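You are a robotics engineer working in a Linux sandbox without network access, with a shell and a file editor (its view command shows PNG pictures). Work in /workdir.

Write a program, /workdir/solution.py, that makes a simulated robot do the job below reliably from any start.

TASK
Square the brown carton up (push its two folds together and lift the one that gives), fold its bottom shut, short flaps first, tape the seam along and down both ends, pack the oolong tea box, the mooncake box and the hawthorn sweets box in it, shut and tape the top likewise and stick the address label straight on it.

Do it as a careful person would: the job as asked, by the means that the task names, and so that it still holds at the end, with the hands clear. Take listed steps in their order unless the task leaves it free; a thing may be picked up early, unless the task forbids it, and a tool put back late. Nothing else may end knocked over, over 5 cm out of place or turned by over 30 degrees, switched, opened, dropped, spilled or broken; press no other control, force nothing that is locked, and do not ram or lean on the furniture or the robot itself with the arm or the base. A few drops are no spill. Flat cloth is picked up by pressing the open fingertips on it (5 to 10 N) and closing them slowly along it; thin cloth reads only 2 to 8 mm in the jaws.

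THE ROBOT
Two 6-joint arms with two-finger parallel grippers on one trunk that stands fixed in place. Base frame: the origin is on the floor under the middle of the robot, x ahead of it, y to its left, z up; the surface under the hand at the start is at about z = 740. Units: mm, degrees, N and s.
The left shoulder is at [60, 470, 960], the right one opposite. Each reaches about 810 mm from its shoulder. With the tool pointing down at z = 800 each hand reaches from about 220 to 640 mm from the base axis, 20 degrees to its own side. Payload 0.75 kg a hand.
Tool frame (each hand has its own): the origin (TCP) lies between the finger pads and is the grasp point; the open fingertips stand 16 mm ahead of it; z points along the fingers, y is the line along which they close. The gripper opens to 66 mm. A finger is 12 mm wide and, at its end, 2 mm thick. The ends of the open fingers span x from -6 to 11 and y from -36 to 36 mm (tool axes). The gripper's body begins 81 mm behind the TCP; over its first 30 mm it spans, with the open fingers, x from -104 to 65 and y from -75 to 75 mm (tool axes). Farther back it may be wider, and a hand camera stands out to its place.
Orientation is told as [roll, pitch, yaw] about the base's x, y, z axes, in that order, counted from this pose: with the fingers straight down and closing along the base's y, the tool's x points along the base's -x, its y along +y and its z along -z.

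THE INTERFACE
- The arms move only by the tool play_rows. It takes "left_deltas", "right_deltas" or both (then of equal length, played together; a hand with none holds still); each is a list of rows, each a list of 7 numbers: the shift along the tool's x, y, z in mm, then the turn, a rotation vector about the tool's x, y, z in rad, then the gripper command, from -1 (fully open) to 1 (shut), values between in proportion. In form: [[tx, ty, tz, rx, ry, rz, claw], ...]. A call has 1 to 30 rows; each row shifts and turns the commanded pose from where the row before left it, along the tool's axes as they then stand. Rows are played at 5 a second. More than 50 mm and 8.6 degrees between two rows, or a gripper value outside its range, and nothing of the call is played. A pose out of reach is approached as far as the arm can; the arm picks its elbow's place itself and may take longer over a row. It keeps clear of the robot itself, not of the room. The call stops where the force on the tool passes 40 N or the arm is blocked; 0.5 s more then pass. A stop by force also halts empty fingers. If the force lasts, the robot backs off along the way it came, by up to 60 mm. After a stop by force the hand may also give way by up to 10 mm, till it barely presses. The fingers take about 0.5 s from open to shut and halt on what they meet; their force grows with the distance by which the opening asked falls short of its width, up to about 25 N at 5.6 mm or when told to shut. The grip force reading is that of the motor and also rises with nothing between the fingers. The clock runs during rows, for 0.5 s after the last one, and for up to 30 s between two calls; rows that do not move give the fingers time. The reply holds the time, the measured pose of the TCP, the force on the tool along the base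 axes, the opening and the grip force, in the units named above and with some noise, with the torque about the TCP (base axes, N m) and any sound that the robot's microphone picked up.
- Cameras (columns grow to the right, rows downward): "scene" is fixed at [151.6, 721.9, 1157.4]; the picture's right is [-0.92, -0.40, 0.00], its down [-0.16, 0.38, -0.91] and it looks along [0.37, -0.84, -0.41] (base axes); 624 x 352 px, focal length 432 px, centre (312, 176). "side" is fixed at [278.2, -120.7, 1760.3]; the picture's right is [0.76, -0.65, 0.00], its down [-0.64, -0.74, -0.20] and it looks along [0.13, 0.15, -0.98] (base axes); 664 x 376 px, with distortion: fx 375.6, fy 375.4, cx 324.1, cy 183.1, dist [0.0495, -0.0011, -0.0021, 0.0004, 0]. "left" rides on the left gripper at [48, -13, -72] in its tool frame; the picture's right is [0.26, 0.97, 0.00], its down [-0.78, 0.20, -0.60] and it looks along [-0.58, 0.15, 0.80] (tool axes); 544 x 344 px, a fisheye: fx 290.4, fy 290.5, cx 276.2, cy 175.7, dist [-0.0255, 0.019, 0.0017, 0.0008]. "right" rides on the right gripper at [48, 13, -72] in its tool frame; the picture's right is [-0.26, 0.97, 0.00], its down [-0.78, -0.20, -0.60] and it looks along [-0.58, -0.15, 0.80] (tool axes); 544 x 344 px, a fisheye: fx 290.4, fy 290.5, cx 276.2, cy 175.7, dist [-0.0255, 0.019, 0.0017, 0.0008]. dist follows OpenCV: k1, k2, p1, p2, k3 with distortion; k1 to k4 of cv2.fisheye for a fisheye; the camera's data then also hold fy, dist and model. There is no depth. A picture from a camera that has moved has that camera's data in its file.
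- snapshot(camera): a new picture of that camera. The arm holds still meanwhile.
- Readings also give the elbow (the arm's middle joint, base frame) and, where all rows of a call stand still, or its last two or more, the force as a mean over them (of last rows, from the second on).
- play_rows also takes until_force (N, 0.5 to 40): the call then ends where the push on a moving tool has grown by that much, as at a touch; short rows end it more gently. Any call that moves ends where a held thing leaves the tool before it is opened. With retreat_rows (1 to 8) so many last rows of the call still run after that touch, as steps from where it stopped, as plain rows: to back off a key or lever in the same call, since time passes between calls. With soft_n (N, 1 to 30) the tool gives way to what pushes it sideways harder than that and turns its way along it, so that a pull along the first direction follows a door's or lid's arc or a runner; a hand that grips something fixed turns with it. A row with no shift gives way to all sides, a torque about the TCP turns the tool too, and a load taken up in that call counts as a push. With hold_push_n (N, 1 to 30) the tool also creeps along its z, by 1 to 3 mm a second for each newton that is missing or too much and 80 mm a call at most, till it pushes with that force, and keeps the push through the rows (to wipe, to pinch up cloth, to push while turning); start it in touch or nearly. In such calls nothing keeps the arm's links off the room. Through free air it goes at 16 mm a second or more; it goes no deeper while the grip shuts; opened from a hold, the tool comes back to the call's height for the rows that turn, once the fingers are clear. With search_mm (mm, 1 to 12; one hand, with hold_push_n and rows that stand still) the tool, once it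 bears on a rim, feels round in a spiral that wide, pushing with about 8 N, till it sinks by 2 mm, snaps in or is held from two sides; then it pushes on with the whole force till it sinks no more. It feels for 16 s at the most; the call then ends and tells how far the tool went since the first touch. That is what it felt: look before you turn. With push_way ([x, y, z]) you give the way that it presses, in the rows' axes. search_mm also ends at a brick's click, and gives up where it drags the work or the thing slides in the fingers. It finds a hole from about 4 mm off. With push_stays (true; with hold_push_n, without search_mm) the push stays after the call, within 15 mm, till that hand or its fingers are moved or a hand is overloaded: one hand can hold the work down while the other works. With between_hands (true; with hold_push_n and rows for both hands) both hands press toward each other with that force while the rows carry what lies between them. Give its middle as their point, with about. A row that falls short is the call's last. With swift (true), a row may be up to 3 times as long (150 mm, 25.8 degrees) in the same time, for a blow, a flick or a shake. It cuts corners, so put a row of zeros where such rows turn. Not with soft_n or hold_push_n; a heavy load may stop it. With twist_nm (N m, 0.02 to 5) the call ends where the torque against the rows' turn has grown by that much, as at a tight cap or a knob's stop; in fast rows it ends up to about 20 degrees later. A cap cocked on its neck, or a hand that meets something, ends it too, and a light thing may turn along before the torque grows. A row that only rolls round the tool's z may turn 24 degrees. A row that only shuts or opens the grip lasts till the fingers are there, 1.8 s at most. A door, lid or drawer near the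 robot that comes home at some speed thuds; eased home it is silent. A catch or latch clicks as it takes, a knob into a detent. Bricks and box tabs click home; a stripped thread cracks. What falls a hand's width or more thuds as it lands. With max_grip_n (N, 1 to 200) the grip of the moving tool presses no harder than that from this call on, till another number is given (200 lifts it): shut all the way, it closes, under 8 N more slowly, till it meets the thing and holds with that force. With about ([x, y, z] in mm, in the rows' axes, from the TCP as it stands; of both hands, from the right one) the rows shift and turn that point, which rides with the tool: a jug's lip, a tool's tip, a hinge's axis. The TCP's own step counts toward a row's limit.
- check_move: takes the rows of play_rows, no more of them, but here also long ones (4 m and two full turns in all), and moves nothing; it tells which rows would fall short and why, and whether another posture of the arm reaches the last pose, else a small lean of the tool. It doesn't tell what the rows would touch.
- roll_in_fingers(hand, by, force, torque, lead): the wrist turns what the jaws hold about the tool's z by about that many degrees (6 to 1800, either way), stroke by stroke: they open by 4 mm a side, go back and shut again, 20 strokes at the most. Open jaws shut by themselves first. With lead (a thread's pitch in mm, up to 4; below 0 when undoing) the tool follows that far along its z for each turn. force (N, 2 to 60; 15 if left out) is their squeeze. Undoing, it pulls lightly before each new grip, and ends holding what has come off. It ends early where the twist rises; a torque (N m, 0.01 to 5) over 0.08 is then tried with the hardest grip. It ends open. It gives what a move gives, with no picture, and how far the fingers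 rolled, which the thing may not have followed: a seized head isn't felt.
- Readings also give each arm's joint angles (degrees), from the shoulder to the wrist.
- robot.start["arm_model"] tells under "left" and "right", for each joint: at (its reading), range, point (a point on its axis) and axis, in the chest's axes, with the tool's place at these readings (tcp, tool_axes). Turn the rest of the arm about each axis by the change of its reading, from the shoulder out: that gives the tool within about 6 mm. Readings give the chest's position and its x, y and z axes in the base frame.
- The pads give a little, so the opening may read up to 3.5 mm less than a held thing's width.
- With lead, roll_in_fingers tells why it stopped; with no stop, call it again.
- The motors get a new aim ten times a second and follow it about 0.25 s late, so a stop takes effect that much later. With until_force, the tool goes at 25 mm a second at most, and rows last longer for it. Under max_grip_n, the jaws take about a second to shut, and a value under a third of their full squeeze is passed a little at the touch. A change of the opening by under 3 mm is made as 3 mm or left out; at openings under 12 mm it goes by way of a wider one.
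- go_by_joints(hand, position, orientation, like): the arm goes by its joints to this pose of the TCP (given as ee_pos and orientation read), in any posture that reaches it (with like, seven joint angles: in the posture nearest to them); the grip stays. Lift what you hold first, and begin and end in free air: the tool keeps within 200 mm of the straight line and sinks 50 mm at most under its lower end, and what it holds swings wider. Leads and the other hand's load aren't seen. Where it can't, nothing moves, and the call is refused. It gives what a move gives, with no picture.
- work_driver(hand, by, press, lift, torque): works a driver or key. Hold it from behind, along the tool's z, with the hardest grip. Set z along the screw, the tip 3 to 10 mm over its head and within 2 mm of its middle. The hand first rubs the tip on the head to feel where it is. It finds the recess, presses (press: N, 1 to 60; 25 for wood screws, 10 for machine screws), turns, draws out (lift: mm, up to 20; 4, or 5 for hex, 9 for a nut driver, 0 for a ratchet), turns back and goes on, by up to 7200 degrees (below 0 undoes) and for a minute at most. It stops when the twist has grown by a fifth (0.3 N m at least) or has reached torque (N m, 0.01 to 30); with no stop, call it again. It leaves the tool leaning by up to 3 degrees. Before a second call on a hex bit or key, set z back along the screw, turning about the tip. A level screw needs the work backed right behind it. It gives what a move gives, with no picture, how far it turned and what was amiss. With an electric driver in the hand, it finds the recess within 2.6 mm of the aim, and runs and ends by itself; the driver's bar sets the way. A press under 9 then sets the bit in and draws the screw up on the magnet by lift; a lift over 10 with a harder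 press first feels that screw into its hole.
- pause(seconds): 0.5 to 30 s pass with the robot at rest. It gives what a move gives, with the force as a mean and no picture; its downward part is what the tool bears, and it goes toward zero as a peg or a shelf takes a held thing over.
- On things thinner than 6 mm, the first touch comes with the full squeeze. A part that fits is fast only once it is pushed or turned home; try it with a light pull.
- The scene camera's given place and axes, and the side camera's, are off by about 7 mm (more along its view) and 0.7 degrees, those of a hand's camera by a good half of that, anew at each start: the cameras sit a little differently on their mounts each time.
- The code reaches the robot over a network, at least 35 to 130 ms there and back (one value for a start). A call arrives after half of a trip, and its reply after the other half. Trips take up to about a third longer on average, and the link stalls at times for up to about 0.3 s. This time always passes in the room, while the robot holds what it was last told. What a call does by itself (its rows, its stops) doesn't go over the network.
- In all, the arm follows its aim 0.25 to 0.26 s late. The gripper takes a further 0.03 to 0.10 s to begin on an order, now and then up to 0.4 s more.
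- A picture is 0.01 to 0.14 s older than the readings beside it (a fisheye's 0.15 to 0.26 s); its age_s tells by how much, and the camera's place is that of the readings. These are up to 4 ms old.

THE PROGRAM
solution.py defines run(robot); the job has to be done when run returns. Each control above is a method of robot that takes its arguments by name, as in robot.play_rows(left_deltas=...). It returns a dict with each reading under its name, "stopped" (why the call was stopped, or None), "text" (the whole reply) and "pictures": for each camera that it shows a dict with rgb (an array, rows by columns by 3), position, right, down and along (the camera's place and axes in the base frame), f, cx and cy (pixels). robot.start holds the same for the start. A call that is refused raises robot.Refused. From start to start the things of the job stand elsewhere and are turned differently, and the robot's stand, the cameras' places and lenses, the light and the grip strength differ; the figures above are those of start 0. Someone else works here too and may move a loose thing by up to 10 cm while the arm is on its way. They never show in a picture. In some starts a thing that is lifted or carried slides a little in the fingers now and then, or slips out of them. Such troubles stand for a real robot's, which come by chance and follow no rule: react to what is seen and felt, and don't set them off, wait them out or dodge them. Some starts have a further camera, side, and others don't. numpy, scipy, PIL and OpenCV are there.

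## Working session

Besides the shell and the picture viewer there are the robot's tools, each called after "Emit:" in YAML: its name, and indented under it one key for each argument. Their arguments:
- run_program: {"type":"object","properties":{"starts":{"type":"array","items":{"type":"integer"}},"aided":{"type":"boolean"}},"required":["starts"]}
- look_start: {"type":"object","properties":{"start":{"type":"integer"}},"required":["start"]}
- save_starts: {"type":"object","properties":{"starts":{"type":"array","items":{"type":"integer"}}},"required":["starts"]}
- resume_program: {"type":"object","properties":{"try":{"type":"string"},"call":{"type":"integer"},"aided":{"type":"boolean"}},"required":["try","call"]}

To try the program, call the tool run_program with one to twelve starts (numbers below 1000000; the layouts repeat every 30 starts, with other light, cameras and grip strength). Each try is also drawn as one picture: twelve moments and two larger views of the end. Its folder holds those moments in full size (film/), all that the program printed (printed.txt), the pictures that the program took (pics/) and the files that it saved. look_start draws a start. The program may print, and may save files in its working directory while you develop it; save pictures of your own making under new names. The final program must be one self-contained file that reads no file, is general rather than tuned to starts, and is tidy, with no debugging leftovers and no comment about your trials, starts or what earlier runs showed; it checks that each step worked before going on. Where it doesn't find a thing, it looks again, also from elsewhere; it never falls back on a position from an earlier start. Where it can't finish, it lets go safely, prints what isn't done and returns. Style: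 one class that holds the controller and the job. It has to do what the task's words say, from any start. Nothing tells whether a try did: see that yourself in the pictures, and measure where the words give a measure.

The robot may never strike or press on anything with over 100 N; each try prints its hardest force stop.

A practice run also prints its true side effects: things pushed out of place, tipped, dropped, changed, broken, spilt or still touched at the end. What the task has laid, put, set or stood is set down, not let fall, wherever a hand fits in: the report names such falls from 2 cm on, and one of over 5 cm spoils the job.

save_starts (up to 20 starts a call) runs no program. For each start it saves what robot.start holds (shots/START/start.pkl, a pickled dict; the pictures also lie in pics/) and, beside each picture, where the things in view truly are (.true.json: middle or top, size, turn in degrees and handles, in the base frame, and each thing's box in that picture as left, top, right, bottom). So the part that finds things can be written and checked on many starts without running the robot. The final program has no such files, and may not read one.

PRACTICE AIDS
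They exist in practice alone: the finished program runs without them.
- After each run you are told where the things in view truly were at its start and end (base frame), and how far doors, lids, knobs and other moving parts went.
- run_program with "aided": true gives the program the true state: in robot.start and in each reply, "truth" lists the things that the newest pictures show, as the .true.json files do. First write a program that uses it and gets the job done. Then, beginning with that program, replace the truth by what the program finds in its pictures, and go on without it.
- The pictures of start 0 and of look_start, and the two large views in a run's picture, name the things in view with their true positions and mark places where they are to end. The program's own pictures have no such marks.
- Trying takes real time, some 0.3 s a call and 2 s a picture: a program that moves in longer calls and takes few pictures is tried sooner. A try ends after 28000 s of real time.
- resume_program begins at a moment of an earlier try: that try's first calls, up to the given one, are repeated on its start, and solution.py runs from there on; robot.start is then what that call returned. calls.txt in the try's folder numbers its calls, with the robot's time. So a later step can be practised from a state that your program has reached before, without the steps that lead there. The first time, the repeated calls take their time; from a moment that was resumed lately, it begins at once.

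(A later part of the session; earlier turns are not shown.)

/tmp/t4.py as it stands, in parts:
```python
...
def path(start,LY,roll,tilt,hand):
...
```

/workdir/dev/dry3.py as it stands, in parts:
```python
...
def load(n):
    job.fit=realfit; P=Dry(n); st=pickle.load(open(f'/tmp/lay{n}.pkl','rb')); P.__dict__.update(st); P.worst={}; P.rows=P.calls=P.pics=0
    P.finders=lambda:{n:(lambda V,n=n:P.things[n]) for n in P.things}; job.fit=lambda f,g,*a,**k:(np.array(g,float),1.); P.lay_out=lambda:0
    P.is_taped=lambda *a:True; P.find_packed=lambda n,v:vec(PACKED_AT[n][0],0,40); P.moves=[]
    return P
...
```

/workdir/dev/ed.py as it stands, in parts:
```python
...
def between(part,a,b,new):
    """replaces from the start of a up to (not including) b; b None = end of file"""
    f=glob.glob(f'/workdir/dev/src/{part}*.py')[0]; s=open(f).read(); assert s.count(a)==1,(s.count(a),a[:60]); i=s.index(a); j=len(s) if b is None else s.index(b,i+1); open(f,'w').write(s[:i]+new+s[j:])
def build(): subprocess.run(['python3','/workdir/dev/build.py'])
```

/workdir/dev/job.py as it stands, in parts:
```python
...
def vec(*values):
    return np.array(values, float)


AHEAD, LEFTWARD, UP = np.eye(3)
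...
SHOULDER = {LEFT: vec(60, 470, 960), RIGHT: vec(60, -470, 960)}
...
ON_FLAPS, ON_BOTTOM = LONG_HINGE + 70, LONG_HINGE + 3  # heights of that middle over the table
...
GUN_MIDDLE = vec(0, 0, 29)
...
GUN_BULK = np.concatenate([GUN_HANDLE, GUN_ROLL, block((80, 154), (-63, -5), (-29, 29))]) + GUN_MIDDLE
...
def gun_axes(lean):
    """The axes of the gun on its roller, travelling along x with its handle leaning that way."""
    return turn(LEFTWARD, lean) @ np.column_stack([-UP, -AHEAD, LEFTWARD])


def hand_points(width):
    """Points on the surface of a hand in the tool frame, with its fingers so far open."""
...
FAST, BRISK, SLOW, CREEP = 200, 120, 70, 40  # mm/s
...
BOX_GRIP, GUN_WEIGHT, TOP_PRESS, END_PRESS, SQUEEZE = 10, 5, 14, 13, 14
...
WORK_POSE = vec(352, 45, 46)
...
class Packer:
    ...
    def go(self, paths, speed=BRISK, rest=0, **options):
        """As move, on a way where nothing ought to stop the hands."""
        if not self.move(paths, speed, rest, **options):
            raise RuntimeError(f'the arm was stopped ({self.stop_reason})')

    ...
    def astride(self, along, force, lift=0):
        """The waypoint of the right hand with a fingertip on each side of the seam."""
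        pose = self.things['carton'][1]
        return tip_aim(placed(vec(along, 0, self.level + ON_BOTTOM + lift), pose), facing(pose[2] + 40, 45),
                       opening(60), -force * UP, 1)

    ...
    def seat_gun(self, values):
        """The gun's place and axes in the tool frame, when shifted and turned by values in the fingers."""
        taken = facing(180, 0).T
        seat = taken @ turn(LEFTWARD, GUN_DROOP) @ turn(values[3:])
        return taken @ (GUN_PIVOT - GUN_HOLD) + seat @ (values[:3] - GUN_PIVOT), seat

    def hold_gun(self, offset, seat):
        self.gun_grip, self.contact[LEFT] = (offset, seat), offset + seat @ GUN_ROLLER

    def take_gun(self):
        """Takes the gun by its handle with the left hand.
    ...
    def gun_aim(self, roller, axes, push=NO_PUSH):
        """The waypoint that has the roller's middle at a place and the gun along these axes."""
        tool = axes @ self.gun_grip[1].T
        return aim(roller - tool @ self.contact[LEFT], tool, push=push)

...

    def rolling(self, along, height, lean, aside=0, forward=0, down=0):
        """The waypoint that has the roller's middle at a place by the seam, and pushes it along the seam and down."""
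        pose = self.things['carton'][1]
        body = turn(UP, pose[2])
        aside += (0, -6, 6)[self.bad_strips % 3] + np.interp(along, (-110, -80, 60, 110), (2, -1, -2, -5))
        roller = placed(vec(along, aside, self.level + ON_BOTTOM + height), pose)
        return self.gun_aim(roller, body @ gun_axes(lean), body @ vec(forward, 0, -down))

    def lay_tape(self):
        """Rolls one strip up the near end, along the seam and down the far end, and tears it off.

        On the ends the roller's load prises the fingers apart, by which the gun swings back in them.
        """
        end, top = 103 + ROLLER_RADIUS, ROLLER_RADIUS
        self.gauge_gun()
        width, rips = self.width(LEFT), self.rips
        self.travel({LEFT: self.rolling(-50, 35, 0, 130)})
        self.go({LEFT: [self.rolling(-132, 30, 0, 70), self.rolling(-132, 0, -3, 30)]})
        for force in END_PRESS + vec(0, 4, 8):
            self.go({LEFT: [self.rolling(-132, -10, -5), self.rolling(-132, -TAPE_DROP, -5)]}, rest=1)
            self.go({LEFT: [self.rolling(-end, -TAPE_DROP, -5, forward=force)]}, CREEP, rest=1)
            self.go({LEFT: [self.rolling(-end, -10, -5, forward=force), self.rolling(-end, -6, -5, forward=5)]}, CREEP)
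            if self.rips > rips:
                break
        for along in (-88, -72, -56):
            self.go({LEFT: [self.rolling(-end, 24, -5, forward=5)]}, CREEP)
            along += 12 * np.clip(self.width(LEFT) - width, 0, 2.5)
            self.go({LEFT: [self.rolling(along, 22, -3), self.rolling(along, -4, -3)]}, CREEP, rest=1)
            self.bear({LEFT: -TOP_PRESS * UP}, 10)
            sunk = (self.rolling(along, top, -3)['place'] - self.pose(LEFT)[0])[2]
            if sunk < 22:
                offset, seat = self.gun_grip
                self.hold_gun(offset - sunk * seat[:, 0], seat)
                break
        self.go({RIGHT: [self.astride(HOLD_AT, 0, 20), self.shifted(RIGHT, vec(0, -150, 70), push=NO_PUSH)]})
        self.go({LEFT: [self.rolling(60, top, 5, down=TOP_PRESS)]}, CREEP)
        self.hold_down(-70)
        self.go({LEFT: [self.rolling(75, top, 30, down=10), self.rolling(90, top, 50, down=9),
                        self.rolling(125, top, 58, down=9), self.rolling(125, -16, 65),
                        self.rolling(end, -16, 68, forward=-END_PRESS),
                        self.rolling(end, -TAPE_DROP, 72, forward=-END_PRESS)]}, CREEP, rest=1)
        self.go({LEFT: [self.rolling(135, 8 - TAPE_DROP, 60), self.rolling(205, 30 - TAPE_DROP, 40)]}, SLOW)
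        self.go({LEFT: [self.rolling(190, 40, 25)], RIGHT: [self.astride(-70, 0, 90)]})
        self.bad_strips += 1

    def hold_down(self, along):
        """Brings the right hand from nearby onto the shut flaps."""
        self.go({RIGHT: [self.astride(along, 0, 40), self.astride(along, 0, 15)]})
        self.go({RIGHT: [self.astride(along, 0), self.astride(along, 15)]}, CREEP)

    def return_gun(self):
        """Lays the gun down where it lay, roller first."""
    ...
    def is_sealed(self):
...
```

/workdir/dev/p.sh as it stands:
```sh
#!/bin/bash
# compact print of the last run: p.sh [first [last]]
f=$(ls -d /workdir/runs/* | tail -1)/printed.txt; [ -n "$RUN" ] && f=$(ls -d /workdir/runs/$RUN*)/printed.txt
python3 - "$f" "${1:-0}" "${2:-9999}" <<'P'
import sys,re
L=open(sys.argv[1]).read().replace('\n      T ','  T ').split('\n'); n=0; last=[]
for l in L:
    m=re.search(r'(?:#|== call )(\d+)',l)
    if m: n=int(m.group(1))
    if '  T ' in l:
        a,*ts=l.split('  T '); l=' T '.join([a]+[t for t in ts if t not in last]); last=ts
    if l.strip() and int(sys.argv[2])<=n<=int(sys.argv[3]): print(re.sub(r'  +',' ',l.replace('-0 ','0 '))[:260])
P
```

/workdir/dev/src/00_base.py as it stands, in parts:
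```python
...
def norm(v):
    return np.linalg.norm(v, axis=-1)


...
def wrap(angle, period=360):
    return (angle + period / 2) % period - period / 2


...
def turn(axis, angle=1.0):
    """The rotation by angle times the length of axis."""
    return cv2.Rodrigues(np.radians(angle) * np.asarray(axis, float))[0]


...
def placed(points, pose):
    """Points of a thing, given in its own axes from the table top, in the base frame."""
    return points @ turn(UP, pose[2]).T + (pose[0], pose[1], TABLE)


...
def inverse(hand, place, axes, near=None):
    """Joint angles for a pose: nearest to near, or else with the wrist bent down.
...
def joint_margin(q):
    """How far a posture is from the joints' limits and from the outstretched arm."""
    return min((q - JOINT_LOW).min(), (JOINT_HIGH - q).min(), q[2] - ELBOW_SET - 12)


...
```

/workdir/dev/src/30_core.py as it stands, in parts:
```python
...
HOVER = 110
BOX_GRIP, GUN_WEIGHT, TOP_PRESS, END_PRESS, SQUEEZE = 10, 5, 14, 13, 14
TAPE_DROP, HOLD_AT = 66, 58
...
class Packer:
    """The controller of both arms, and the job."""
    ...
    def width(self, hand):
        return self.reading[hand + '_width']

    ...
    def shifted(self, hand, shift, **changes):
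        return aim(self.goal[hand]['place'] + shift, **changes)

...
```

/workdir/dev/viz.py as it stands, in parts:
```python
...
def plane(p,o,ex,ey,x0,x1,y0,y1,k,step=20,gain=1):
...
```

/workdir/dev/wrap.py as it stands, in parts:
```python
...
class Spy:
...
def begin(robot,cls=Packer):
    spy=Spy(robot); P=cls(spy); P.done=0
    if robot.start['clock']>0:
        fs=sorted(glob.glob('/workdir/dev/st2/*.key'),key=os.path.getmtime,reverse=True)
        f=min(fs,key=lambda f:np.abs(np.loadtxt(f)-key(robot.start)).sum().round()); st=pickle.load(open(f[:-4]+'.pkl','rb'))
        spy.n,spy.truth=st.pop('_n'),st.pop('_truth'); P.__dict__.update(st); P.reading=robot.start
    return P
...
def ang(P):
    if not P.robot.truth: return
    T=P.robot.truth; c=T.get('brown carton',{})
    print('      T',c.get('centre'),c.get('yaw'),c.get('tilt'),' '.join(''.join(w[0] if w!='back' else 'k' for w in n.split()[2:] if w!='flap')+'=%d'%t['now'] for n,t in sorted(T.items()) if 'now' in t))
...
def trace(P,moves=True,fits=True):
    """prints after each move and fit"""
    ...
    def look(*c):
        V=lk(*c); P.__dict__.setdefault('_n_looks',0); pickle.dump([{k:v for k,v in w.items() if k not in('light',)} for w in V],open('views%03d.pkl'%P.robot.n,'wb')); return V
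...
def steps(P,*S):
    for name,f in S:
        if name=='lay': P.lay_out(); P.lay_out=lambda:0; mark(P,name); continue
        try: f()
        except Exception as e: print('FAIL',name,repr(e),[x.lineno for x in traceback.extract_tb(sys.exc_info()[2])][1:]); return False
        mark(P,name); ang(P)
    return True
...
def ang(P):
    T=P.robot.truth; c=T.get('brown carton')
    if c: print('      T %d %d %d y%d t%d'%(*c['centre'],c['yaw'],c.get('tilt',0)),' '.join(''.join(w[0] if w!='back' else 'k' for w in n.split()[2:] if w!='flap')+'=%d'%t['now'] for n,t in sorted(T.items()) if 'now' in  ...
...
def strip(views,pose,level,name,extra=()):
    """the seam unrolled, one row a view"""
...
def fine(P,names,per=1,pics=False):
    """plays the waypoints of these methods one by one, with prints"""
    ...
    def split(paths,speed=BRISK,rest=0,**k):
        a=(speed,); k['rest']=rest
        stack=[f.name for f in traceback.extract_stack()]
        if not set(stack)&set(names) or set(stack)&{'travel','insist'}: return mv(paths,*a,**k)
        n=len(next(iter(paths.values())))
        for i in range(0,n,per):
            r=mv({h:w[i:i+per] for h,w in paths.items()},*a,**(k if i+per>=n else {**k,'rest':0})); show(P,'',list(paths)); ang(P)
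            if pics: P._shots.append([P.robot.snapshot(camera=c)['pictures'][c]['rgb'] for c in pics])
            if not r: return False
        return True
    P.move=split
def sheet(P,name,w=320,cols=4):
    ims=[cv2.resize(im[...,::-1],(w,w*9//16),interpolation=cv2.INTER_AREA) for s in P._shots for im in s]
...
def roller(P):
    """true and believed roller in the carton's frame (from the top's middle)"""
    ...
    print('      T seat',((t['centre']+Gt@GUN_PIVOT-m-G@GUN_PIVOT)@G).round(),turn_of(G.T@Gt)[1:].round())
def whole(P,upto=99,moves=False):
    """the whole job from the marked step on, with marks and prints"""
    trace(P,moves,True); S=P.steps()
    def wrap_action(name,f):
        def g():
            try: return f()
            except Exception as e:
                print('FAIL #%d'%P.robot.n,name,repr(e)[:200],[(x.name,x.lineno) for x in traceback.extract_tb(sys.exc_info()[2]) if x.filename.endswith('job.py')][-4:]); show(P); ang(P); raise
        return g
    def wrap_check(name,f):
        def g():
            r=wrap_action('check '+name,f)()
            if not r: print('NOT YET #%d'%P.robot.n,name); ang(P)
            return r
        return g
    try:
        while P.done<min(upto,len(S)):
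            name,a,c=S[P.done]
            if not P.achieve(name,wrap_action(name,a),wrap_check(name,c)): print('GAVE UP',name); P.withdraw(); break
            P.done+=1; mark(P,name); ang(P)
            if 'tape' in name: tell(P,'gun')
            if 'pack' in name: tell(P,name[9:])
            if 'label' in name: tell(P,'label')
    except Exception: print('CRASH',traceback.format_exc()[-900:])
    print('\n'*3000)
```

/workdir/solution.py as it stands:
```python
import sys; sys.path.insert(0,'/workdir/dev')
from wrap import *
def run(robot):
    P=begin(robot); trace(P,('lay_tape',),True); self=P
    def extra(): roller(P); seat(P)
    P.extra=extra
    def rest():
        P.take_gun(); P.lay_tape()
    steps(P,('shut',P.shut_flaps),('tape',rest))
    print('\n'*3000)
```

Emit:
resume_program:
  try: "084_start0"
  call: 141
  aided: true

```text
start 0: the program ran to its end; ended at 393 s after 93 calls; force stops 0; side effects: pc gun is still touched; picture: runs/085_start0/film.png
truly, at the start (base frame, mm): brown carton middle [423.0, 168.0, 742.0], turned -26.0 degrees; oolong tea box middle [332.0, -155.0, 760.0], turned 71.0 degrees; brown carton inside top [404.0, 128.0, 813.0], turned -26.0 degrees; mooncake box middle [454.0, -150.0, 758.0], turned 154.0 degrees; hawthorn sweets box middle [347.0, -350.0, 756.0], turned 99.0 degrees; address label middle [519.0, -364.0, 815.0], turned -120.0 degrees; label feeder middle [541.0, -377.0, 777.0], turned -120.0 degrees; brown carton left bottom flap middle [360.0, 108.0, 748.0], turned to 0.0 degrees (shut 90.0, open 0.0); brown carton left wall middle [396.0, 181.0, 748.0], turned to 2.0 degrees (shut 90.0, open 0.0); brown carton front bottom flap middle [385.0, 91.0, 742.0], turned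 to 0.0 degrees (shut 90.0, open 0.0); brown carton left top flap middle [433.0, 255.0, 748.0], turned to 0.0 degrees (shut 90.0, open 0.0); brown carton front top flap middle [462.0, 245.0, 742.0], turned to 0.0 degrees (shut 90.0, open 0.0); brown carton back bottom flap middle [510.0, 28.0, 751.0], turned to 0.0 degrees (shut 90.0, open 0.0); brown carton back wall middle [549.0, 106.0, 751.0], turned to 178.0 degrees (shut 90.0, open 0.0); brown carton right bottom flap middle [539.0, 18.0, 744.0], turned to -0.0 degrees (shut 90.0, open 0.0); brown carton back top flap middle [587.0, 183.0, 751.0], turned to 0.0 degrees (shut 90.0, open 0.0)
truly, at the end (base frame, mm): brown carton middle [305.0, 98.0, 861.0], turned -133.0 degrees; oolong tea box middle [449.0, -505.0, 760.0], turned 150.0 degrees; brown carton inside top [358.0, 49.0, 906.0], turned -133.0 degrees; mooncake box middle [545.0, -223.0, 758.0], turned -120.0 degrees; hawthorn sweets box middle [347.0, -350.0, 756.0], turned 99.0 degrees; address label middle [519.0, -364.0, 815.0], turned -120.0 degrees; red tape gun middle [495.0, 201.0, 1103.0], turned 175.0 degrees; brown carton right bottom flap middle [313.0, -2.0, 908.0], turned to 90.4 degrees (shut 90.0, open 0.0); brown carton back bottom flap middle [382.0, 22.0, 912.0], turned to 90.4 degrees (shut 90.0, open 0.0); brown carton front bottom flap middle [332.0, 74.0, 912.0], turned to 90.4 degrees (shut 90.0, open 0.0); brown carton right wall middle [288.0, -27.0, 861.0], turned to 88.3 degrees (shut 90.0, open 0.0); brown carton left bottom flap middle [401.0, 97.0, 908.0], turned to 90.3 degrees (shut 90.0, open 0.0); brown carton back wall middle [408.0, -2.0, 861.0], turned to 91.7 degrees (shut 90.0, open 0.0); brown carton right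 top flap middle [288.0, -27.0, 779.0], turned to 0.0 degrees (shut 90.0, open 0.0); brown carton left wall middle [426.0, 122.0, 861.0], turned to 88.3 degrees (shut 90.0, open 0.0); brown carton back top flap middle [408.0, -2.0, 775.0], turned to 0.6 degrees (shut 90.0, open 0.0)
truly, parts that move: brown carton left bottom flap turns from 90 (shut) to 0 (open) degrees: 0 at the start, 0 to 144.1 on the way, 90.3 at the end; brown carton left wall turns from 90 (shut) to 0 (open) degrees: 2 at the start, 2 to 135 on the way, 88.3 at the end; brown carton front bottom flap turns from 90 (shut) to 0 (open) degrees: 0 at the start, -0.9 to 90.5 on the way, 90.4 at the end; brown carton left top flap turns from 90 (shut) to 0 (open) degrees: 0 at the start, 0 to 0 on the way, -0 at the end; brown carton front top flap turns from 90 (shut) to 0 (open) degrees: 0 at the start, 0 to 3.7 on the way, 3.6 at the end; brown carton back bottom flap turns from 90 (shut) to 0 (open) degrees: 0 at the start, -6.7 to 90.4 on the way, 90.4 at the end; brown carton back wall turns from 90 (shut) to 0 (open) degrees: 178 at the start, 45 to 178 on the way, 91.7 at the end; brown carton right bottom flap turns from 90 (shut) to 0 (open) degrees: -0 at the start, -0.1 to 144.1 on the way, 90.4 at the end
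```

```bash
cd /workdir; dev/p.sh
```

```text
 fit find_carton [354.1 44.6 47. -4.1 0. -0.2 -0.4] 0.90
 fit find_carton [351.3 41.4 46.1 -2. 85.3 -0.6 87.7] 0.91
 fit find_carton [352. 43.2 46. 90. 90. 90. 90. ] 0.85
== call 176 t=304 shut T 305 95 861 y-133 t90 kb=90 fb=90 ft=3 lb=90 lw=88 rb=90
 fit find_gun [560.5 393.7 348.4] 0.80
 fit take_gun [560.4 393.7 347.9] 0.83
 fit gauge_gun [ 6.4 0.7 -0.4 -2.6 4.1 0. ] 0.83
 #195 lay_tape:1454 l 211 66 1147 lag -1 0 0 F 0 4 -7 w 21.8 T roller [-49. 127. 36.] model [-55. 132. 35.] lean -0/0 side 1 carton [ 6. -2.] top 121.0 T seat [-0. -4. -9.] [-1. -1.]
 #197 lay_tape:1455 l 216 -67 1114 lag -1 1 4 F -1 7 -7 w 21.8 T roller [-130. 29. 5.] model [-138. 37. 4.] lean -4/-3 side 1 carton [ 6. -2.] top 121.0 T seat [ -0. -5. -10.] [-1. -1.]
 #199 lay_tape:1457 l 233 -93 1047 lag 0 0 4 F 1 -6 -3 w 21.8 T roller [-131. 0. -61.] model [-139. 7. -62.] lean -6/-5 side 1 carton [ 6. -2.] top 121.0 T seat [ 0. -5. -9.] [-1. -1.]
 #201 lay_tape:1458 l 263 -74 1033 lag 16 6 -10 F -3 -13 -4 w 23.6 T roller [-117. -5. -80.] model [-101. 3. -75.] lean 1/-6 side 2 carton [ 6. -2.] top 121.0 T seat [ 1. -4. -9.] [-0. 6.]
 !!#203 ['heard: rip']
 #203 lay_tape:1459 l 259 -74 1106 lag 12 6 3 F -2 8 -8 w 23.2 T roller [-116. -4. -8.] model [-104. 3. -2.] lean -1/-6 side 1 carton [ 6. -2.] top 121.0 T seat [ 3. -4. -9.] [-1. 5.]
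 #205 lay_tape:1463 l 260 -73 1136 lag 13 7 4 F -2 9 -8 w 21.8 T roller [-93. -1. 27.] model [-100. 1. 29.] lean -7/-6 side 1 carton [ 6. -2.] top 121.0 T seat [ 4. -5. -7.] [-2. -1.]
 !!#207 ['heard: rip']
 #207 lay_tape:1465 l 271 -57 1124 lag 1 2 17 F 2 -5 6 w 21.8 T roller [-83. -0. 12.] model [-93. -3. 13.] lean -4/-3 side 1 carton [ 6. -2.] top 121.0 T seat [ 3. -4. -7.] [-3. -2.]
 #209 lay_tape:1466 l 270 -58 1122 lag -1 0 -2 F -1 4 5 w 21.8 T roller [-81. 7. 12.] model [-93. 5. 12.] lean -6/-3 side 3 carton [ 6. -2.] top 121.0 T seat [ 3. -5. -7.] [-3. -2.]
 !!#211 ['heard: rip']
 #211 lay_tape:1466 l 270 -60 1120 lag 0 -1 -2 F 0 -6 15 w 22.1 T roller [-79. 8. 12.] model [-94. 3. 10.] lean -6/-3 side 4 carton [ 6. -2.] top 121.0 T seat [ 2. -5. -6.] [-4. -3.]
 #213 lay_tape:1466 l 271 -59 1118 lag 1 -1 -2 F 1 -7 14 w 22.3 T roller [-72. 10. 12.] model [-91. 3. 8.] lean -8/-4 side 5 carton [ 6. -2.] top 121.0 T seat [ 2. -5. -7.] [-5. -4.]
 #215 lay_tape:1466 l 271 -61 1116 lag 1 -2 -3 F 1 -8 13 w 23.0 T roller [-64. 11. 13.] model [-92. 1. 6.] lean -11/-4 side 5 carton [ 6. -2.] top 121.0 T seat [ 2. -5. -6.] [-6. -7.]
 #217 lay_tape:1466 l 271 -60 1115 lag 1 -1 -1 F 1 -8 13 w 23.0 T roller [-64. 12. 13.] model [-91. 2. 5.] lean -11/-4 side 5 carton [ 6. -2.] top 121.0 T seat [ 1. -5. -6.] [-6. -7.]
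 #219 lay_tape:1466 l 271 -59 1115 lag 1 -1 0 F 1 -7 14 w 23.0 T roller [-64. 12. 13.] model [-90. 2. 5.] lean -11/-4 side 5 carton [ 6. -2.] top 121.0 T seat [ 1. -5. -7.] [-6. -7.]
 #221 lay_tape:1472 r 392 -72 997 lag 1 2 -4 F 5 4 0 w 60.5 T roller [-63. 12. 13.] model [-90. 2. 11.] lean -11/-4 side 5 carton [ 6. -2.] top 121.0 T seat [ 7. -6. -7.] [-6. -7.]
 !!#223 ['heard: snap']
 #223 lay_tape:1473 l 393 64 1093 lag -1 -2 -26 F 3 -7 0 w 21.8 T roller [61. 83. 11.] model [ 51. 8. -15.] lean 4/5 side 31 carton [7. 1.] top 121.0 T seat [ 4. -4. -5.] [-27. 0.]
 #228 lay_tape:1475 l 547 213 940 lag -16 -24 1 F -3 1 -3 w 21.8 T roller [118. 79. -57.] model [ 79. -6. -63.] lean 71/72 side 35 carton [6. 5.] top 121.0 T seat [-0. 0. -4.] [-31. 1.]
 #230 lay_tape:1479 l 577 251 1039 lag 2 0 -7 F 0 1 -7 w 21.8 T roller [224. 60. -32.] model [200. -13. -43.] lean 37/40 side 27 carton [6. 5.] top 122.0 T seat [ 2. -1. -4.] [-26. -1.]
 #232 lay_tape:1480 l 536 206 1137 lag 3 0 -5 F 0 0 -7 w 21.8 || r 301 -14 1014 lag -2 0 -6 F 0 0 -2 w 60.5 T roller [202. 56. 47.] model [184. -10. 35.] lean 22/25 side 24 carton [8. 0.] top 121.0 T seat [ 3. -2. -5.] [-24. -1.]
== call 234 t=392 tape T 305 98 861 y-133 t90 kb=90 fb=90 ft=3 lb=90 lw=88 rb=90
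```

```bash
cd /workdir; cat > /tmp/e.py <<'E'
import sys; sys.path.insert(0,'dev'); from ed import *
rep('30','TOP_PRESS, END_PRESS, SQUEEZE = 10, 5, 14, 13, 14','TOP_PRESS, END_PRESS, SQUEEZE = 10, 5, 10, 13, 14')
between('60','        for along in (-88, -72, -56):','        self.hold_down(-70)','''        self.go({LEFT: [self.rolling(-end, 24, -5, forward=5)]}, CREEP)
        for along in (-86, -76, -66):
            along += 12 * np.clip(self.width(LEFT) - width, 0, 2.5)
            self.go({LEFT: [self.rolling(along, 22, 3), self.rolling(along, -4, 5)]}, CREEP, rest=1)
            if self.lag(LEFT)[2] > 5:
                offset, seat = self.gun_grip
                self.hold_gun(offset + (self.lag(LEFT)[2] - top - 4) * seat[:, 0], seat)
                break
            self.go({LEFT: [self.rolling(along, 22, 3)]}, CREEP)
        self.go({LEFT: [self.rolling(along, top, 5, down=TOP_PRESS)]}, CREEP)
        self.go({RIGHT: [self.astride(HOLD_AT, 0, 20), self.shifted(RIGHT, vec(0, -150, 70), push=NO_PUSH)]})
        for along in (-40, 10, 60):
            self.go({LEFT: [self.rolling(along, top, 6, down=TOP_PRESS)]}, CREEP)
''')
rep('60','(2, -1, -2, -5)','(2, -2, -3, -5)')
build()
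E
python3 /tmp/e.py; sed -i "s/steps(P,('shut',P.shut_flaps),/steps(P,/" solution.py
```

```text
(no output)
```

Emit:
resume_program:
  try: "085_start0"
  call: 176
  aided: true

```text
start 0: the program ran to its end; ended at 386 s after 49 calls; force stops 0; side effects: pc gun is still touched; picture: runs/086_start0/film.png
truly, at the start (base frame, mm): brown carton middle [423.0, 168.0, 742.0], turned -26.0 degrees; oolong tea box middle [332.0, -155.0, 760.0], turned 71.0 degrees; brown carton inside top [404.0, 128.0, 813.0], turned -26.0 degrees; mooncake box middle [454.0, -150.0, 758.0], turned 154.0 degrees; hawthorn sweets box middle [347.0, -350.0, 756.0], turned 99.0 degrees; address label middle [519.0, -364.0, 815.0], turned -120.0 degrees; label feeder middle [541.0, -377.0, 777.0], turned -120.0 degrees; brown carton left bottom flap middle [360.0, 108.0, 748.0], turned to 0.0 degrees (shut 90.0, open 0.0); brown carton left wall middle [396.0, 181.0, 748.0], turned to 2.0 degrees (shut 90.0, open 0.0); brown carton front bottom flap middle [385.0, 91.0, 742.0], turned to 0.0 degrees (shut 90.0, open 0.0); brown carton left top flap middle [433.0, 255.0, 748.0], turned to 0.0 degrees (shut 90.0, open 0.0); brown carton front top flap middle [462.0, 245.0, 742.0], turned to 0.0 degrees (shut 90.0, open 0.0); brown carton back bottom flap middle [510.0, 28.0, 751.0], turned to 0.0 degrees (shut 90.0, open 0.0); brown carton back wall middle [549.0, 106.0, 751.0], turned to 178.0 degrees (shut 90.0, open 0.0); brown carton right bottom flap middle [539.0, 18.0, 744.0], turned to -0.0 degrees (shut 90.0, open 0.0); brown carton back top flap middle [587.0, 183.0, 751.0], turned to 0.0 degrees (shut 90.0, open 0.0)
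truly, at the end (base frame, mm): brown carton middle [308.0, 91.0, 861.0], turned -135.0 degrees; oolong tea box middle [449.0, -505.0, 760.0], turned 150.0 degrees; brown carton inside top [358.0, 40.0, 906.0], turned -135.0 degrees; mooncake box middle [545.0, -223.0, 758.0], turned -120.0 degrees; hawthorn sweets box middle [347.0, -350.0, 756.0], turned 99.0 degrees; address label middle [519.0, -364.0, 815.0], turned -120.0 degrees; red tape gun middle [507.0, 192.0, 1097.0], turned -139.0 degrees; brown carton right bottom flap middle [311.0, -8.0, 908.0], turned to 90.4 degrees (shut 90.0, open 0.0); brown carton back bottom flap middle [382.0, 13.0, 912.0], turned to 90.4 degrees (shut 90.0, open 0.0); brown carton front bottom flap middle [333.0, 66.0, 912.0], turned to 90.4 degrees (shut 90.0, open 0.0); brown carton right wall middle [285.0, -33.0, 861.0], turned to 88.6 degrees (shut 90.0, open 0.0); brown carton left bottom flap middle [403.0, 87.0, 908.0], turned to 90.3 degrees (shut 90.0, open 0.0); brown carton back wall middle [407.0, -13.0, 861.0], turned to 91.4 degrees (shut 90.0, open 0.0); brown carton left wall middle [429.0, 111.0, 861.0], turned to 88.6 degrees (shut 90.0, open 0.0); brown carton right top flap middle [285.0, -33.0, 779.0], turned to -0.0 degrees (shut 90.0, open 0.0); brown carton back top flap middle [406.0, -12.0, 775.0], turned to 1.4 degrees (shut 90.0, open 0.0)
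truly, parts that move: brown carton left bottom flap turns from 90 (shut) to 0 (open) degrees: 0 at the start, 0 to 144.1 on the way, 90.3 at the end; brown carton left wall turns from 90 (shut) to 0 (open) degrees: 2 at the start, 2 to 89.9 on the way, 88.6 at the end; brown carton front bottom flap turns from 90 (shut) to 0 (open) degrees: 0 at the start, -0.9 to 90.4 on the way, 90.4 at the end; brown carton left top flap turns from 90 (shut) to 0 (open) degrees: 0 at the start, 0 to 0 on the way, -0 at the end; brown carton front top flap turns from 90 (shut) to 0 (open) degrees: 0 at the start, 0 to 3.8 on the way, 2.9 at the end; brown carton back bottom flap turns from 90 (shut) to 0 (open) degrees: 0 at the start, -1.4 to 90.4 on the way, 90.4 at the end; brown carton back wall turns from 90 (shut) to 0 (open) degrees: 178 at the start, 90.1 to 178 on the way, 91.4 at the end; brown carton right bottom flap turns from 90 (shut) to 0 (open) degrees: -0 at the start, -0 to 144.1 on the way, 90.4 at the end
```

```bash
cd /workdir; dev/p.sh | sed 's/carton \[.*top [0-9.]*//'
```

```text
 fit find_gun [560.5 393.7 348.4] 0.85
 fit take_gun [560.1 393.8 347.8] 0.83
 fit gauge_gun [ 7.9 1. 1.1 -4.5 2.2 0.1] 0.83
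 #192 lay_tape:1454 l 212 64 1148 lag 0 0 0 F -1 5 -8 w 21.8 T roller [-50. 123. 36.] model [-54. 131. 35.] lean -0/0 side 0  T seat [-0. -4. -8.] [ 0. -0.]
 #194 lay_tape:1455 l 217 -67 1114 lag 0 1 3 F -2 8 -7 w 21.8 T roller [-129. 28. 3.] model [-137. 36. 3.] lean -4/-3 side 0  T seat [ 0. -5. -9.] [-0. -1.]
 #196 lay_tape:1457 l 235 -94 1049 lag 0 0 6 F 0 -6 -2 w 21.8 T roller [-133. -4. -60.] model [-139. 5. -61.] lean -5/-5 side 0  T seat [ 0. -4. -9.] [ 0. -1.]
 #198 lay_tape:1458 l 267 -72 1033 lag 19 8 -11 F -2 -12 -3 w 23.8 T roller [-117. -4. -82.] model [-95. 3. -75.] lean 1/-6 side 2  T seat [ 2. -3. -8.] [-1. 8.]
 !!#200 ['heard: rip']
 #200 lay_tape:1459 l 260 -74 1104 lag 12 6 1 F -3 7 -8 w 23.0 T roller [-116. -6. -10.] model [-102. 3. -4.] lean -1/-6 side 0  T seat [ 2. -4. -8.] [0. 5.]
 #202 lay_tape:1462 l 260 -73 1136 lag 12 8 3 F -2 8 -8 w 21.8 T roller [-94. -2. 25.] model [-100. 3. 28.] lean -7/-6 side 1  T seat [ 4. -4. -7.] [-1. -0.]
 !!#204 ['heard: rip']
 #204 lay_tape:1465 l 291 -39 1129 lag -1 0 18 F 1 -5 8 w 21.8 T roller [-85. -2. 11.] model [-95. -5. 14.] lean 4/6 side 1  T seat [ 3. -4. -6.] [-3. -2.]
 #206 lay_tape:1471 l 292 -36 1128 lag -1 2 -1 F -1 5 -2 w 21.8 T roller [-80. 6. 12.] model [-91. 5. 10.] lean 3/5 side 3  T seat [-2. -5. -7.] [-2. -2.]
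 #208 lay_tape:1472 r 392 -73 995 lag 1 1 -5 F 4 3 -1 w 60.5 T roller [-81. 7. 12.] model [-91. 5. 10.] lean 3/5 side 3  T seat [-1. -5. -7.] [-3. -2.]
 !!#210 ['heard: rip']
 #210 lay_tape:1474 l 325 -4 1129 lag -3 -1 0 F 2 -6 7 w 21.8 T roller [-39. 5. 12.] model [-50. 5. 10.] lean 4/6 side 2  T seat [-2. -5. -6.] [-2. -2.]
 !!#212 ['heard: rip']
 #212 lay_tape:1474 l 360 31 1129 lag -3 -1 0 F 1 -5 8 w 21.8 T roller [11. 3. 12.] model [ 1. 2. 10.] lean 4/6 side 2  T seat [-2. -5. -5.] [-2. -2.]
 !!#214 ['heard: rip']
 #214 lay_tape:1474 l 396 66 1129 lag -2 -2 0 F 3 -5 8 w 21.8 T roller [60. 3. 12.] model [51. 1. 10.] lean 5/6 side 3  T seat [-2. -4. -6.] [-2. -1.]
 !!#218 ['heard: rip, rip']
 !!#219 ['heard: rip']
 #219 lay_tape:1476 l 561 230 945 lag -9 -14 4 F 0 4 0 w 23.6 T roller [122. 20. -91.] model [ 93. -0. -63.] lean 62/72 side 11  T seat [-6. -3. -3.] [ -8. -10.]
 !!#221 ['heard: snap']
 #221 lay_tape:1480 l 583 255 1048 lag 2 1 -6 F 4 0 -7 w 23.0 T roller [236. 13. -51.] model [202. -6. -42.] lean 31/40 side 8  T seat [-5. -4. -2.] [-7. -9.]
 #223 lay_tape:1481 l 538 208 1145 lag 2 0 -6 F 1 0 -6 w 22.7 || r 302 -15 1015 lag -1 -1 -5 F -1 0 -3 w 60.5 T roller [215. 7. 31.] model [189. 5. 34.] lean 19/25 side 2  T seat [-3. -4. -4.] [-2. -6.]
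== call 225 t=386 tape T 308 91 861 y-135 t90 kb=90 fb=90 ft=2 lb=90 lw=88 rb=90
```

```bash
cd /workdir; cat > /tmp/a.py <<'E'
import sys; sys.path.insert(0,'/workdir/dev')
from wrap import *
import json
class R: start=pickle.load(open('/workdir/shots/7/start.pkl','rb'))
P=Packer(R); P.hold_gun(*P.seat_gun(np.zeros(6))); P.things['carton']=None,WORK_POSE
for lev in (ON_FLAPS,ON_BOTTOM):
    P.level=lev
    for al,h,lean in [(90,10,50),(125,10,58),(125,10,80),(113,-16,68),(113,-16,85),(113,-66,72),(113,-66,80),(113,-66,88),(113,-66,95),(205,-36,40)]:
        w=P.rolling(al,h,lean); q=inverse(LEFT,w['place'],w['axes']); pts=w['place']+hand_points(22)@w['axes'].T
        g=(GUN_BULK-GUN_MIDDLE).reshape(-1,3)@P.gun_grip[1].T+P.gun_grip[0]; g=w['place']+g@w['axes'].T
        print(lev,al,h,lean,w['place'].round(),q.round(),'margin %.0f'%joint_margin(q),'low %.0f %.0f'%(pts[:,2].min()-740,g[:,2].min()-740),'maxx',pts[pts[:,0].argmax()].round(),g[g[:,0].argmax()].round())
out=[]
for s in range(30):
    for f in glob.glob(f'/workdir/shots/{s}/pics/*.true.json')+glob.glob(f'/workdir/shots/{s}/*.true.json'):
        T=json.load(open(f)); T=T if isinstance(T,list) else T.get('things',T)
        l=[t for t in T if 'leaflet' in t['name']]
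        if l: out.append((s,l[0].get('centre'),l[0].get('size'),l[0].get('yaw'))); break
print(out)
E
python3 /tmp/a.py
```

```text
121 90 10 50 [ 515.  191. 1074.] [ 13.  18.  83.  65.  66. -31.] margin 52 low 304 167 maxx [ 622.  288. 1156.] [ 577.  247. 1131.]
121 125 10 58 [ 554.  230. 1055.] [  7.  27.  76.  70.  75. -32.] margin 43 low 274 168 maxx [ 668.  334. 1115.] [ 620.  291. 1099.]
121 125 10 80 [580. 257. 990.] [  2.  42.  72.  84.  85. -31.] margin 28 low 183 171 maxx [702. 369. 988.] [654. 326. 997.]
121 113 -16 68 [ 560.  236. 1001.] [  5.  34.  79.  78.  78. -37.] margin 36 low 208 143 maxx [ 679.  346. 1034.] [ 630.  302. 1029.]
121 113 -16 85 [575. 252. 947.] [  2.  47.  75.  88.  86. -35.] margin 23 low 136 145 maxx [697. 364. 932.] [649. 321. 946.]
121 113 -66 72 [564. 241. 939.] [  4.  42.  80.  82.  79. -43.] margin 28 low 141 93 maxx [685. 352. 961.] [636. 308. 960.]
121 113 -66 80 [572. 249. 914.] [  3.  49.  76.  86.  83. -42.] margin 21 low 107 95 maxx [694. 361. 912.] [645. 317. 921.]
121 113 -66 88 [577. 254. 887.] [  2.  56.  73.  90.  88. -40.] margin 14 low 74 96 maxx [698. 364. 863.] [650. 322. 881.]
121 113 -66 95 [579. 256. 863.] [  2.  62.  69.  94.  91. -38.] margin 8 low 40 91 maxx [700. 368. 879.] [653. 325. 865.]
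121 205 -36 40 [ 577.  253. 1048.] [  6.  26.  72.  57.  70. -36.] margin 44 low 288 121 maxx [ 672.  338. 1154.] [ 630.  302. 1118.]
54 90 10 50 [ 515.  191. 1007.] [ 13.  22.  91.  70.  62. -43.] margin 48 low 237 100 maxx [ 622.  288. 1089.] [ 577.  247. 1064.]
54 125 10 58 [554. 230. 988.] [  7.  31.  82.  73.  71. -42.] margin 39 low 207 101 maxx [ 668.  334. 1048.] [ 620.  291. 1032.]
54 125 10 80 [580. 257. 923.] [  2.  49.  73.  85.  84. -39.] margin 21 low 116 104 maxx [702. 369. 921.] [654. 326. 930.]
54 113 -16 68 [560. 236. 934.] [  5.  41.  82.  80.  76. -46.] margin 29 low 141 76 maxx [679. 346. 967.] [630. 302. 962.]
54 113 -16 85 [575. 252. 880.] [  2.  55.  73.  89.  86. -42.] margin 15 low 69 78 maxx [697. 364. 865.] [649. 321. 879.]
54 113 -66 72 [564. 241. 872.] [  4.  50.  79.  83.  78. -51.] margin 20 low 74 26 maxx [685. 352. 894.] [636. 308. 893.]
54 113 -66 80 [572. 249. 847.] [  3.  58.  74.  87.  83. -48.] margin 12 low 40 28 maxx [694. 361. 845.] [645. 317. 854.]
54 113 -66 88 [577. 254. 820.] [  2.  65.  68.  90.  88. -44.] margin 5 low 7 29 maxx [698. 364. 796.] [650. 322. 814.]
54 113 -66 95 [579. 256. 796.] [  2.  72.  62.  94.  91. -41.] margin -2 low -27 24 maxx [700. 368. 812.] [653. 325. 798.]
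54 205 -36 40 [577. 253. 981.] [  6.  30.  80.  61.  64. -47.] margin 40 low 221 54 maxx [ 672.  338. 1087.] [ 630.  302. 1051.]
[(8, [707.0, 50.0, 873.0], [420.0, 193.0, 265.0], -77.0), (10, [768.0, 103.0, 873.0], [420.0, 193.0, 265.0], -95.0), (17, [684.0, 97.0, 873.0], [420.0, 193.0, 265.0], -97.0)]
```

```bash
cd /workdir; cat > /tmp/a.py <<'E'
import sys; sys.path.insert(0,'/workdir/dev')
from wrap import *
class R: start=pickle.load(open('/workdir/shots/7/start.pkl','rb'))
P=Packer(R); P.hold_gun(*P.seat_gun(np.zeros(6))); P.things['carton']=None,WORK_POSE
P.level=ON_FLAPS
for al,h in [(-132,30),(-132,-10),(-86,22),(-40,10),(10,10),(60,10),(75,10),(90,10),(90,20),(125,20)]:
    out=[]
    for lean in (-5,0,6,10,15,20,30):
        w=P.rolling(al,h,lean); q=inverse(LEFT,w['place'],w['axes']); wr=w['place']-200*w['axes'][:,2]
        out.append('%d:%.0f/%.0f'%(lean,joint_margin(q),norm(wr-SHOULDER[LEFT])))
    print(al,h,*out)
E
python3 /tmp/a.py
```

```text
-132 30 -5:25/575 0:31/563 6:39/548 10:43/538 15:48/525 20:53/512 30:61/486
-132 -10 -5:36/554 0:42/541 6:48/525 10:52/515 15:56/501 20:61/488 30:64/463
-86 22 -5:37/551 0:42/540 6:47/528 10:50/519 15:54/509 20:57/498 30:64/477
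-40 10 -5:48/525 0:51/517 6:54/507 10:57/500 15:59/492 20:62/484 30:66/469
10 10 -5:54/508 0:56/502 6:58/496 10:60/491 15:61/486 20:63/481 30:65/472
60 10 -5:58/496 0:59/493 6:60/490 10:61/488 15:62/485 20:62/483 30:63/480
75 10 -5:59/493 0:60/491 6:60/489 10:61/488 15:61/486 20:62/485 30:62/483
90 10 -5:60/491 0:60/490 6:60/489 10:61/488 15:61/488 20:61/488 30:61/488
90 20 -5:58/497 0:58/496 6:58/495 10:59/495 15:59/494 20:59/494 30:59/493
125 20 -5:59/494 0:58/495 6:58/497 10:58/498 15:57/499 20:57/501 30:55/504
```

```bash
cd /workdir; cat > /tmp/e.py <<'E'
import sys; sys.path.insert(0,'dev'); from ed import *
between('60','        for along in (-40, 10, 60):','        self.go({LEFT: [self.rolling(135, 8','''        self.go({LEFT: [self.rolling(92, top, 7, down=TOP_PRESS)]}, CREEP)
        self.hold_down(-70)
        self.go({LEFT: [self.rolling(96, 18, 12), self.rolling(108, 18, 45), self.rolling(122, 10, 72)]}, SLOW)
        self.go({LEFT: [self.rolling(120, -12, 78), self.rolling(end, -12, 80, forward=-10),
                        self.rolling(end, -38, 80, forward=-10), self.rolling(end, -62, 80, forward=-10)]}, CREEP, rest=1)
''')
build()
E
python3 /tmp/e.py; cat > solution.py <<'E'
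import sys; sys.path.insert(0,'/workdir/dev')
from wrap import *
import wrap as W
def run(robot):
    P=begin(robot); trace(P,False,True); self=P
    hd=P.hold_down
    def hold_down(a):
        hd(a); W.ang=lambda P:(roller(P),seat(P)); fine(P,('lay_tape',))
    P.hold_down=hold_down
    def rest():
        P.take_gun(); P.lay_tape(); P.return_gun(); print(P.is_sealed()); strip(P.look('left','right','scene'),P.things['carton'][1],P.level,'strip.png')
    steps(P,('tape',rest))
    print('\n'*3000)
E
```

```text
(no output)
```

Emit:
resume_program:
  try: "085_start0"
  call: 176
  aided: true

```text
start 0: the program ran to its end; ended at 423 s after 77 calls; force stops 0; side effects: none; picture: runs/087_start0/film.png
truly, at the start (base frame, mm): brown carton middle [423.0, 168.0, 742.0], turned -26.0 degrees; oolong tea box middle [332.0, -155.0, 760.0], turned 71.0 degrees; brown carton inside top [404.0, 128.0, 813.0], turned -26.0 degrees; mooncake box middle [454.0, -150.0, 758.0], turned 154.0 degrees; hawthorn sweets box middle [347.0, -350.0, 756.0], turned 99.0 degrees; address label middle [519.0, -364.0, 815.0], turned -120.0 degrees; label feeder middle [541.0, -377.0, 777.0], turned -120.0 degrees; brown carton left bottom flap middle [360.0, 108.0, 748.0], turned to 0.0 degrees (shut 90.0, open 0.0); brown carton left wall middle [396.0, 181.0, 748.0], turned to 2.0 degrees (shut 90.0, open 0.0); brown carton front bottom flap middle [385.0, 91.0, 742.0], turned to 0.0 degrees (shut 90.0, open 0.0); brown carton left top flap middle [433.0, 255.0, 748.0], turned to 0.0 degrees (shut 90.0, open 0.0); brown carton front top flap middle [462.0, 245.0, 742.0], turned to 0.0 degrees (shut 90.0, open 0.0); brown carton back bottom flap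 middle [510.0, 28.0, 751.0], turned to 0.0 degrees (shut 90.0, open 0.0); brown carton back wall middle [549.0, 106.0, 751.0], turned to 178.0 degrees (shut 90.0, open 0.0); brown carton right bottom flap middle [539.0, 18.0, 744.0], turned to -0.0 degrees (shut 90.0, open 0.0); brown carton back top flap middle [587.0, 183.0, 751.0], turned to 0.0 degrees (shut 90.0, open 0.0)
truly, at the end (base frame, mm): brown carton middle [307.0, 92.0, 861.0], turned -133.0 degrees; oolong tea box middle [449.0, -505.0, 760.0], turned 150.0 degrees; brown carton inside top [359.0, 43.0, 906.0], turned -133.0 degrees; mooncake box middle [545.0, -223.0, 758.0], turned -120.0 degrees; hawthorn sweets box middle [347.0, -350.0, 756.0], turned 99.0 degrees; address label middle [519.0, -364.0, 815.0], turned -120.0 degrees; brown carton left bottom flap middle [403.0, 91.0, 908.0], turned to 90.3 degrees (shut 90.0, open 0.0); brown carton front bottom flap middle [333.0, 68.0, 912.0], turned to 90.4 degrees (shut 90.0, open 0.0); brown carton left wall middle [428.0, 116.0, 861.0], turned to 88.5 degrees (shut 90.0, open 0.0); brown carton back bottom flap middle [384.0, 16.0, 912.0], turned to 90.4 degrees (shut 90.0, open 0.0); brown carton right bottom flap middle [314.0, -7.0, 908.0], turned to 90.4 degrees (shut 90.0, open 0.0); brown carton right wall middle [289.0, -33.0, 861.0], turned to 88.5 degrees (shut 90.0, open 0.0); label feeder middle [541.0, -377.0, 777.0], turned -120.0 degrees; brown carton left top flap middle [428.0, 116.0, 779.0], turned to -0.0 degrees (shut 90.0, open 0.0); brown carton front top flap middle [307.0, 91.0, 775.0], turned to 1.1 degrees (shut 90.0, open 0.0); brown carton back wall middle [410.0, -9.0, 861.0], turned to 91.5 degrees (shut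 90.0, open 0.0)
truly, parts that move: brown carton left bottom flap turns from 90 (shut) to 0 (open) degrees: 0 at the start, 0 to 90.4 on the way, 90.3 at the end; brown carton left wall turns from 90 (shut) to 0 (open) degrees: 2 at the start, 2 to 88.6 on the way, 88.5 at the end; brown carton front bottom flap turns from 90 (shut) to 0 (open) degrees: 0 at the start, 0 to 90.4 on the way, 90.4 at the end; brown carton left top flap turns from 90 (shut) to 0 (open) degrees: 0 at the start, 0 to 0 on the way, -0 at the end; brown carton front top flap turns from 90 (shut) to 0 (open) degrees: 0 at the start, 0 to 3.7 on the way, 1.1 at the end; brown carton back bottom flap turns from 90 (shut) to 0 (open) degrees: 0 at the start, 0 to 90.4 on the way, 90.4 at the end; brown carton back wall turns from 90 (shut) to 0 (open) degrees: 178 at the start, 91.4 to 178 on the way, 91.5 at the end; brown carton right bottom flap turns from 90 (shut) to 0 (open) degrees: -0 at the start, -0 to 90.4 on the way, 90.4 at the end
```

```bash
cd /workdir; dev/p.sh | sed 's/ top [0-9.]*//'
```

```text
 fit find_gun [560.5 393.7 348.5] 0.80
 fit take_gun [559.9 394. 347.9] 0.84
 fit gauge_gun [ 7.8 1. 0.8 -3.8 2.5 0.1] 0.83
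 !!#196 ['heard: rip']
 !!#198 ['heard: rip']
 !!#200 ['heard: rip']
 !!#201 ['heard: rip, rip, rip, rip']
 #204 l 438 109 1142 lag -1 0 5 F -4 3 -8 w 21.8 T roller [99. -1. 25.] model [91. -4. 23.] lean 10/12 side 2 carton [ 6. -3.] T seat [-2. -4. -5.] [-3. -1.]
 #206 l 523 195 1101 lag 0 0 3 F -6 2 -7 w 21.8 T roller [116. -2. 16.] model [107. -5. 18.] lean 42/44 side 3 carton [ 5. -2.] T seat [-4. -2. -5.] [-2. -2.]
 #208 l 575 249 1021 lag -1 -1 3 F -8 0 -4 w 21.8 T roller [126. -3. 5.] model [118. -4. 9.] lean 69/71 side 3 carton [ 5. -2.] T seat [-4. -0. -5.] [-2. -2.]
 #210 l 579 253 977 lag -1 -2 2 F -4 1 -3 w 21.8 T roller [122. -1. -20.] model [114. -4. -14.] lean 75/77 side 4 carton [ 5. -2.] T seat [-5. -1. -4.] [-2. -2.]
 !!#212 ['heard: rip']
 #212 l 575 243 975 lag -3 -8 6 F 8 6 -1 w 22.5 T roller [117. 6. -27.] model [101. -6. -9.] lean 73/79 side 7 carton [ 5. -2.] T seat [-6. -1. -4.] [-6. -6.]
 !!#214 ['heard: rip']
 #214 l 574 243 951 lag -3 -9 8 F 6 6 1 w 22.5 T roller [118. 10. -51.] model [100. -7. -32.] lean 73/79 side 8 carton [ 5. -2.] T seat [-6. -1. -4.] [-7. -6.]
 #216 l 574 242 926 lag -4 -9 7 F 2 6 0 w 22.7 T roller [119. 15. -76.] model [ 99. -6. -57.] lean 73/80 side 10 carton [ 5. -2.] T seat [-6. -1. -4.] [-9. -6.]
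 #218 l 570 241 979 lag 1 -2 -7 F 8 0 -5 w 22.7 T roller [154. 18. -78.] model [130. -5. -65.] lean 53/60 side 10 carton [ 5. -2.] T seat [-5. -2. -3.] [-9. -6.]
 !!#220 ['heard: snap']
 #220 l 583 253 1047 lag 2 -1 -7 F 0 0 -6 w 22.3 T roller [223. -1. -50.] model [201. -7. -43.] lean 34/40 side 5 carton [ 5. -2.] T seat [-4. -3. -4.] [-4. -6.]
 #222 l 539 205 1145 lag 3 -3 -7 F 1 0 -7 w 22.3 || r 300 -14 1015 lag -3 0 -5 F 0 0 -3 w 60.5 T roller [205. -8. 32.] model [184. -5. 33.] lean 20/25 side 2 carton [ 5. -5.] T seat [-4. -3. -5.] [-1. -5.]
 fit find_carton [352.2 41.9 46.6 90. 90. 90. 90. ] 0.86
 fit find_gun [562.8 384.5 339.1] 0.93
True
== call 252 t=423 tape
```

View /workdir/runs/087_start0/strip.png

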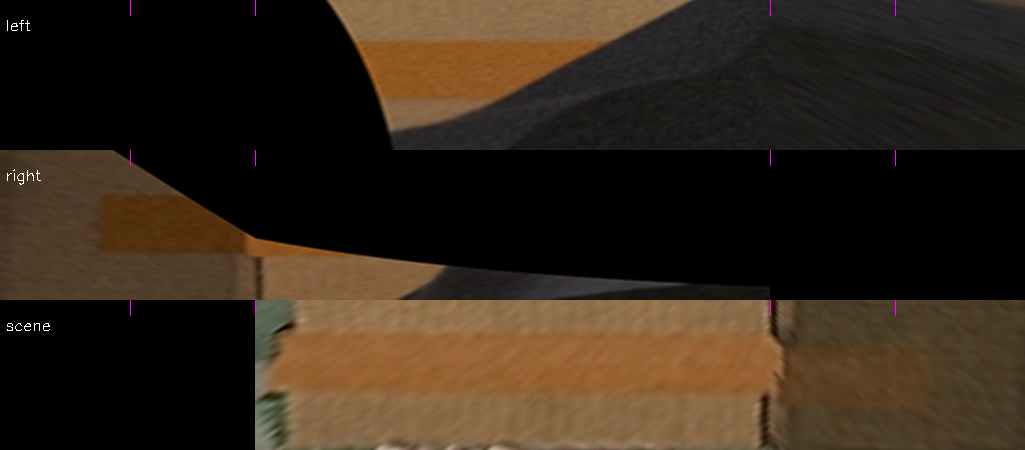

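```bash
cd /workdir; cat > /tmp/e.py <<'E'
import sys; sys.path.insert(0,'dev'); from ed import *
between('60','    def rolling(self','    def lay_tape','''    def rolling(self, along, height, lean, aside=0, forward=0, down=0):
        """The waypoint that has the roller's middle at a place by the seam, and pushes it along the seam and down.

        The fingers hold the gun off its middle plane. Where it is pushed lengthwise it is
        canted, so that it does not buckle sideways in them.
        """
        pose = self.things['carton'][1]
        body = turn(UP, pose[2])
        stretches = (-110, -86, 92, 110)
        aside += (0, -6, 6)[self.bad_strips % 3] + np.interp(along, stretches, (2, -2, -3, -6))
        roller = placed(vec(along, aside, self.level + ON_BOTTOM + height), pose)
        axes = body @ gun_axes(lean) @ turn(LEFTWARD, np.interp(along, stretches, (0, 2, 2, 5)))
        return self.gun_aim(roller, axes, body @ vec(forward, 0, -down))

''')
build()
s=open('dev/wrap.py').read()
s=s.replace('''            if not r: print('NOT YET #%d'%P.robot.n,name); ang(P)
''','''            if not r:
                print('NOT YET #%d'%P.robot.n,name); ang(P)
                if P.attempt>=patience: raise Quit
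''').replace('def whole(P,upto=99,moves=False):','class Quit(BaseException): pass\ndef whole(P,upto=99,moves=False,patience=1):').replace("    except Exception: print('CRASH'","    except Quit: print('GAVE UP early')\n    except Exception: print('CRASH'")
s=s.replace("    trace(P,moves,True); S=P.steps()\n","""    trace(P,moves,True); S=P.steps()
    if P.robot.truth:
        mv=P.move
        def m(paths,*a,**k):
            r=mv(paths,*a,**k); fr=sys._getframe(1)
            if fr.f_back.f_code.co_name=='lay_tape' and LEFT in paths and any(np.any(w.get('push',0)) for w in paths[LEFT][-1:]): print('  #%d w %.1f'%(P.robot.n,P.width(LEFT))); roller(P)
            return r
        P.move=m
""")
open('dev/wrap.py','w').write(s)
E
python3 /tmp/e.py; cat > solution.py <<'E'
import sys; sys.path.insert(0,'/workdir/dev')
from wrap import *
def run(robot):
    P=begin(robot); whole(P)
E
```

```text
(no output)
```

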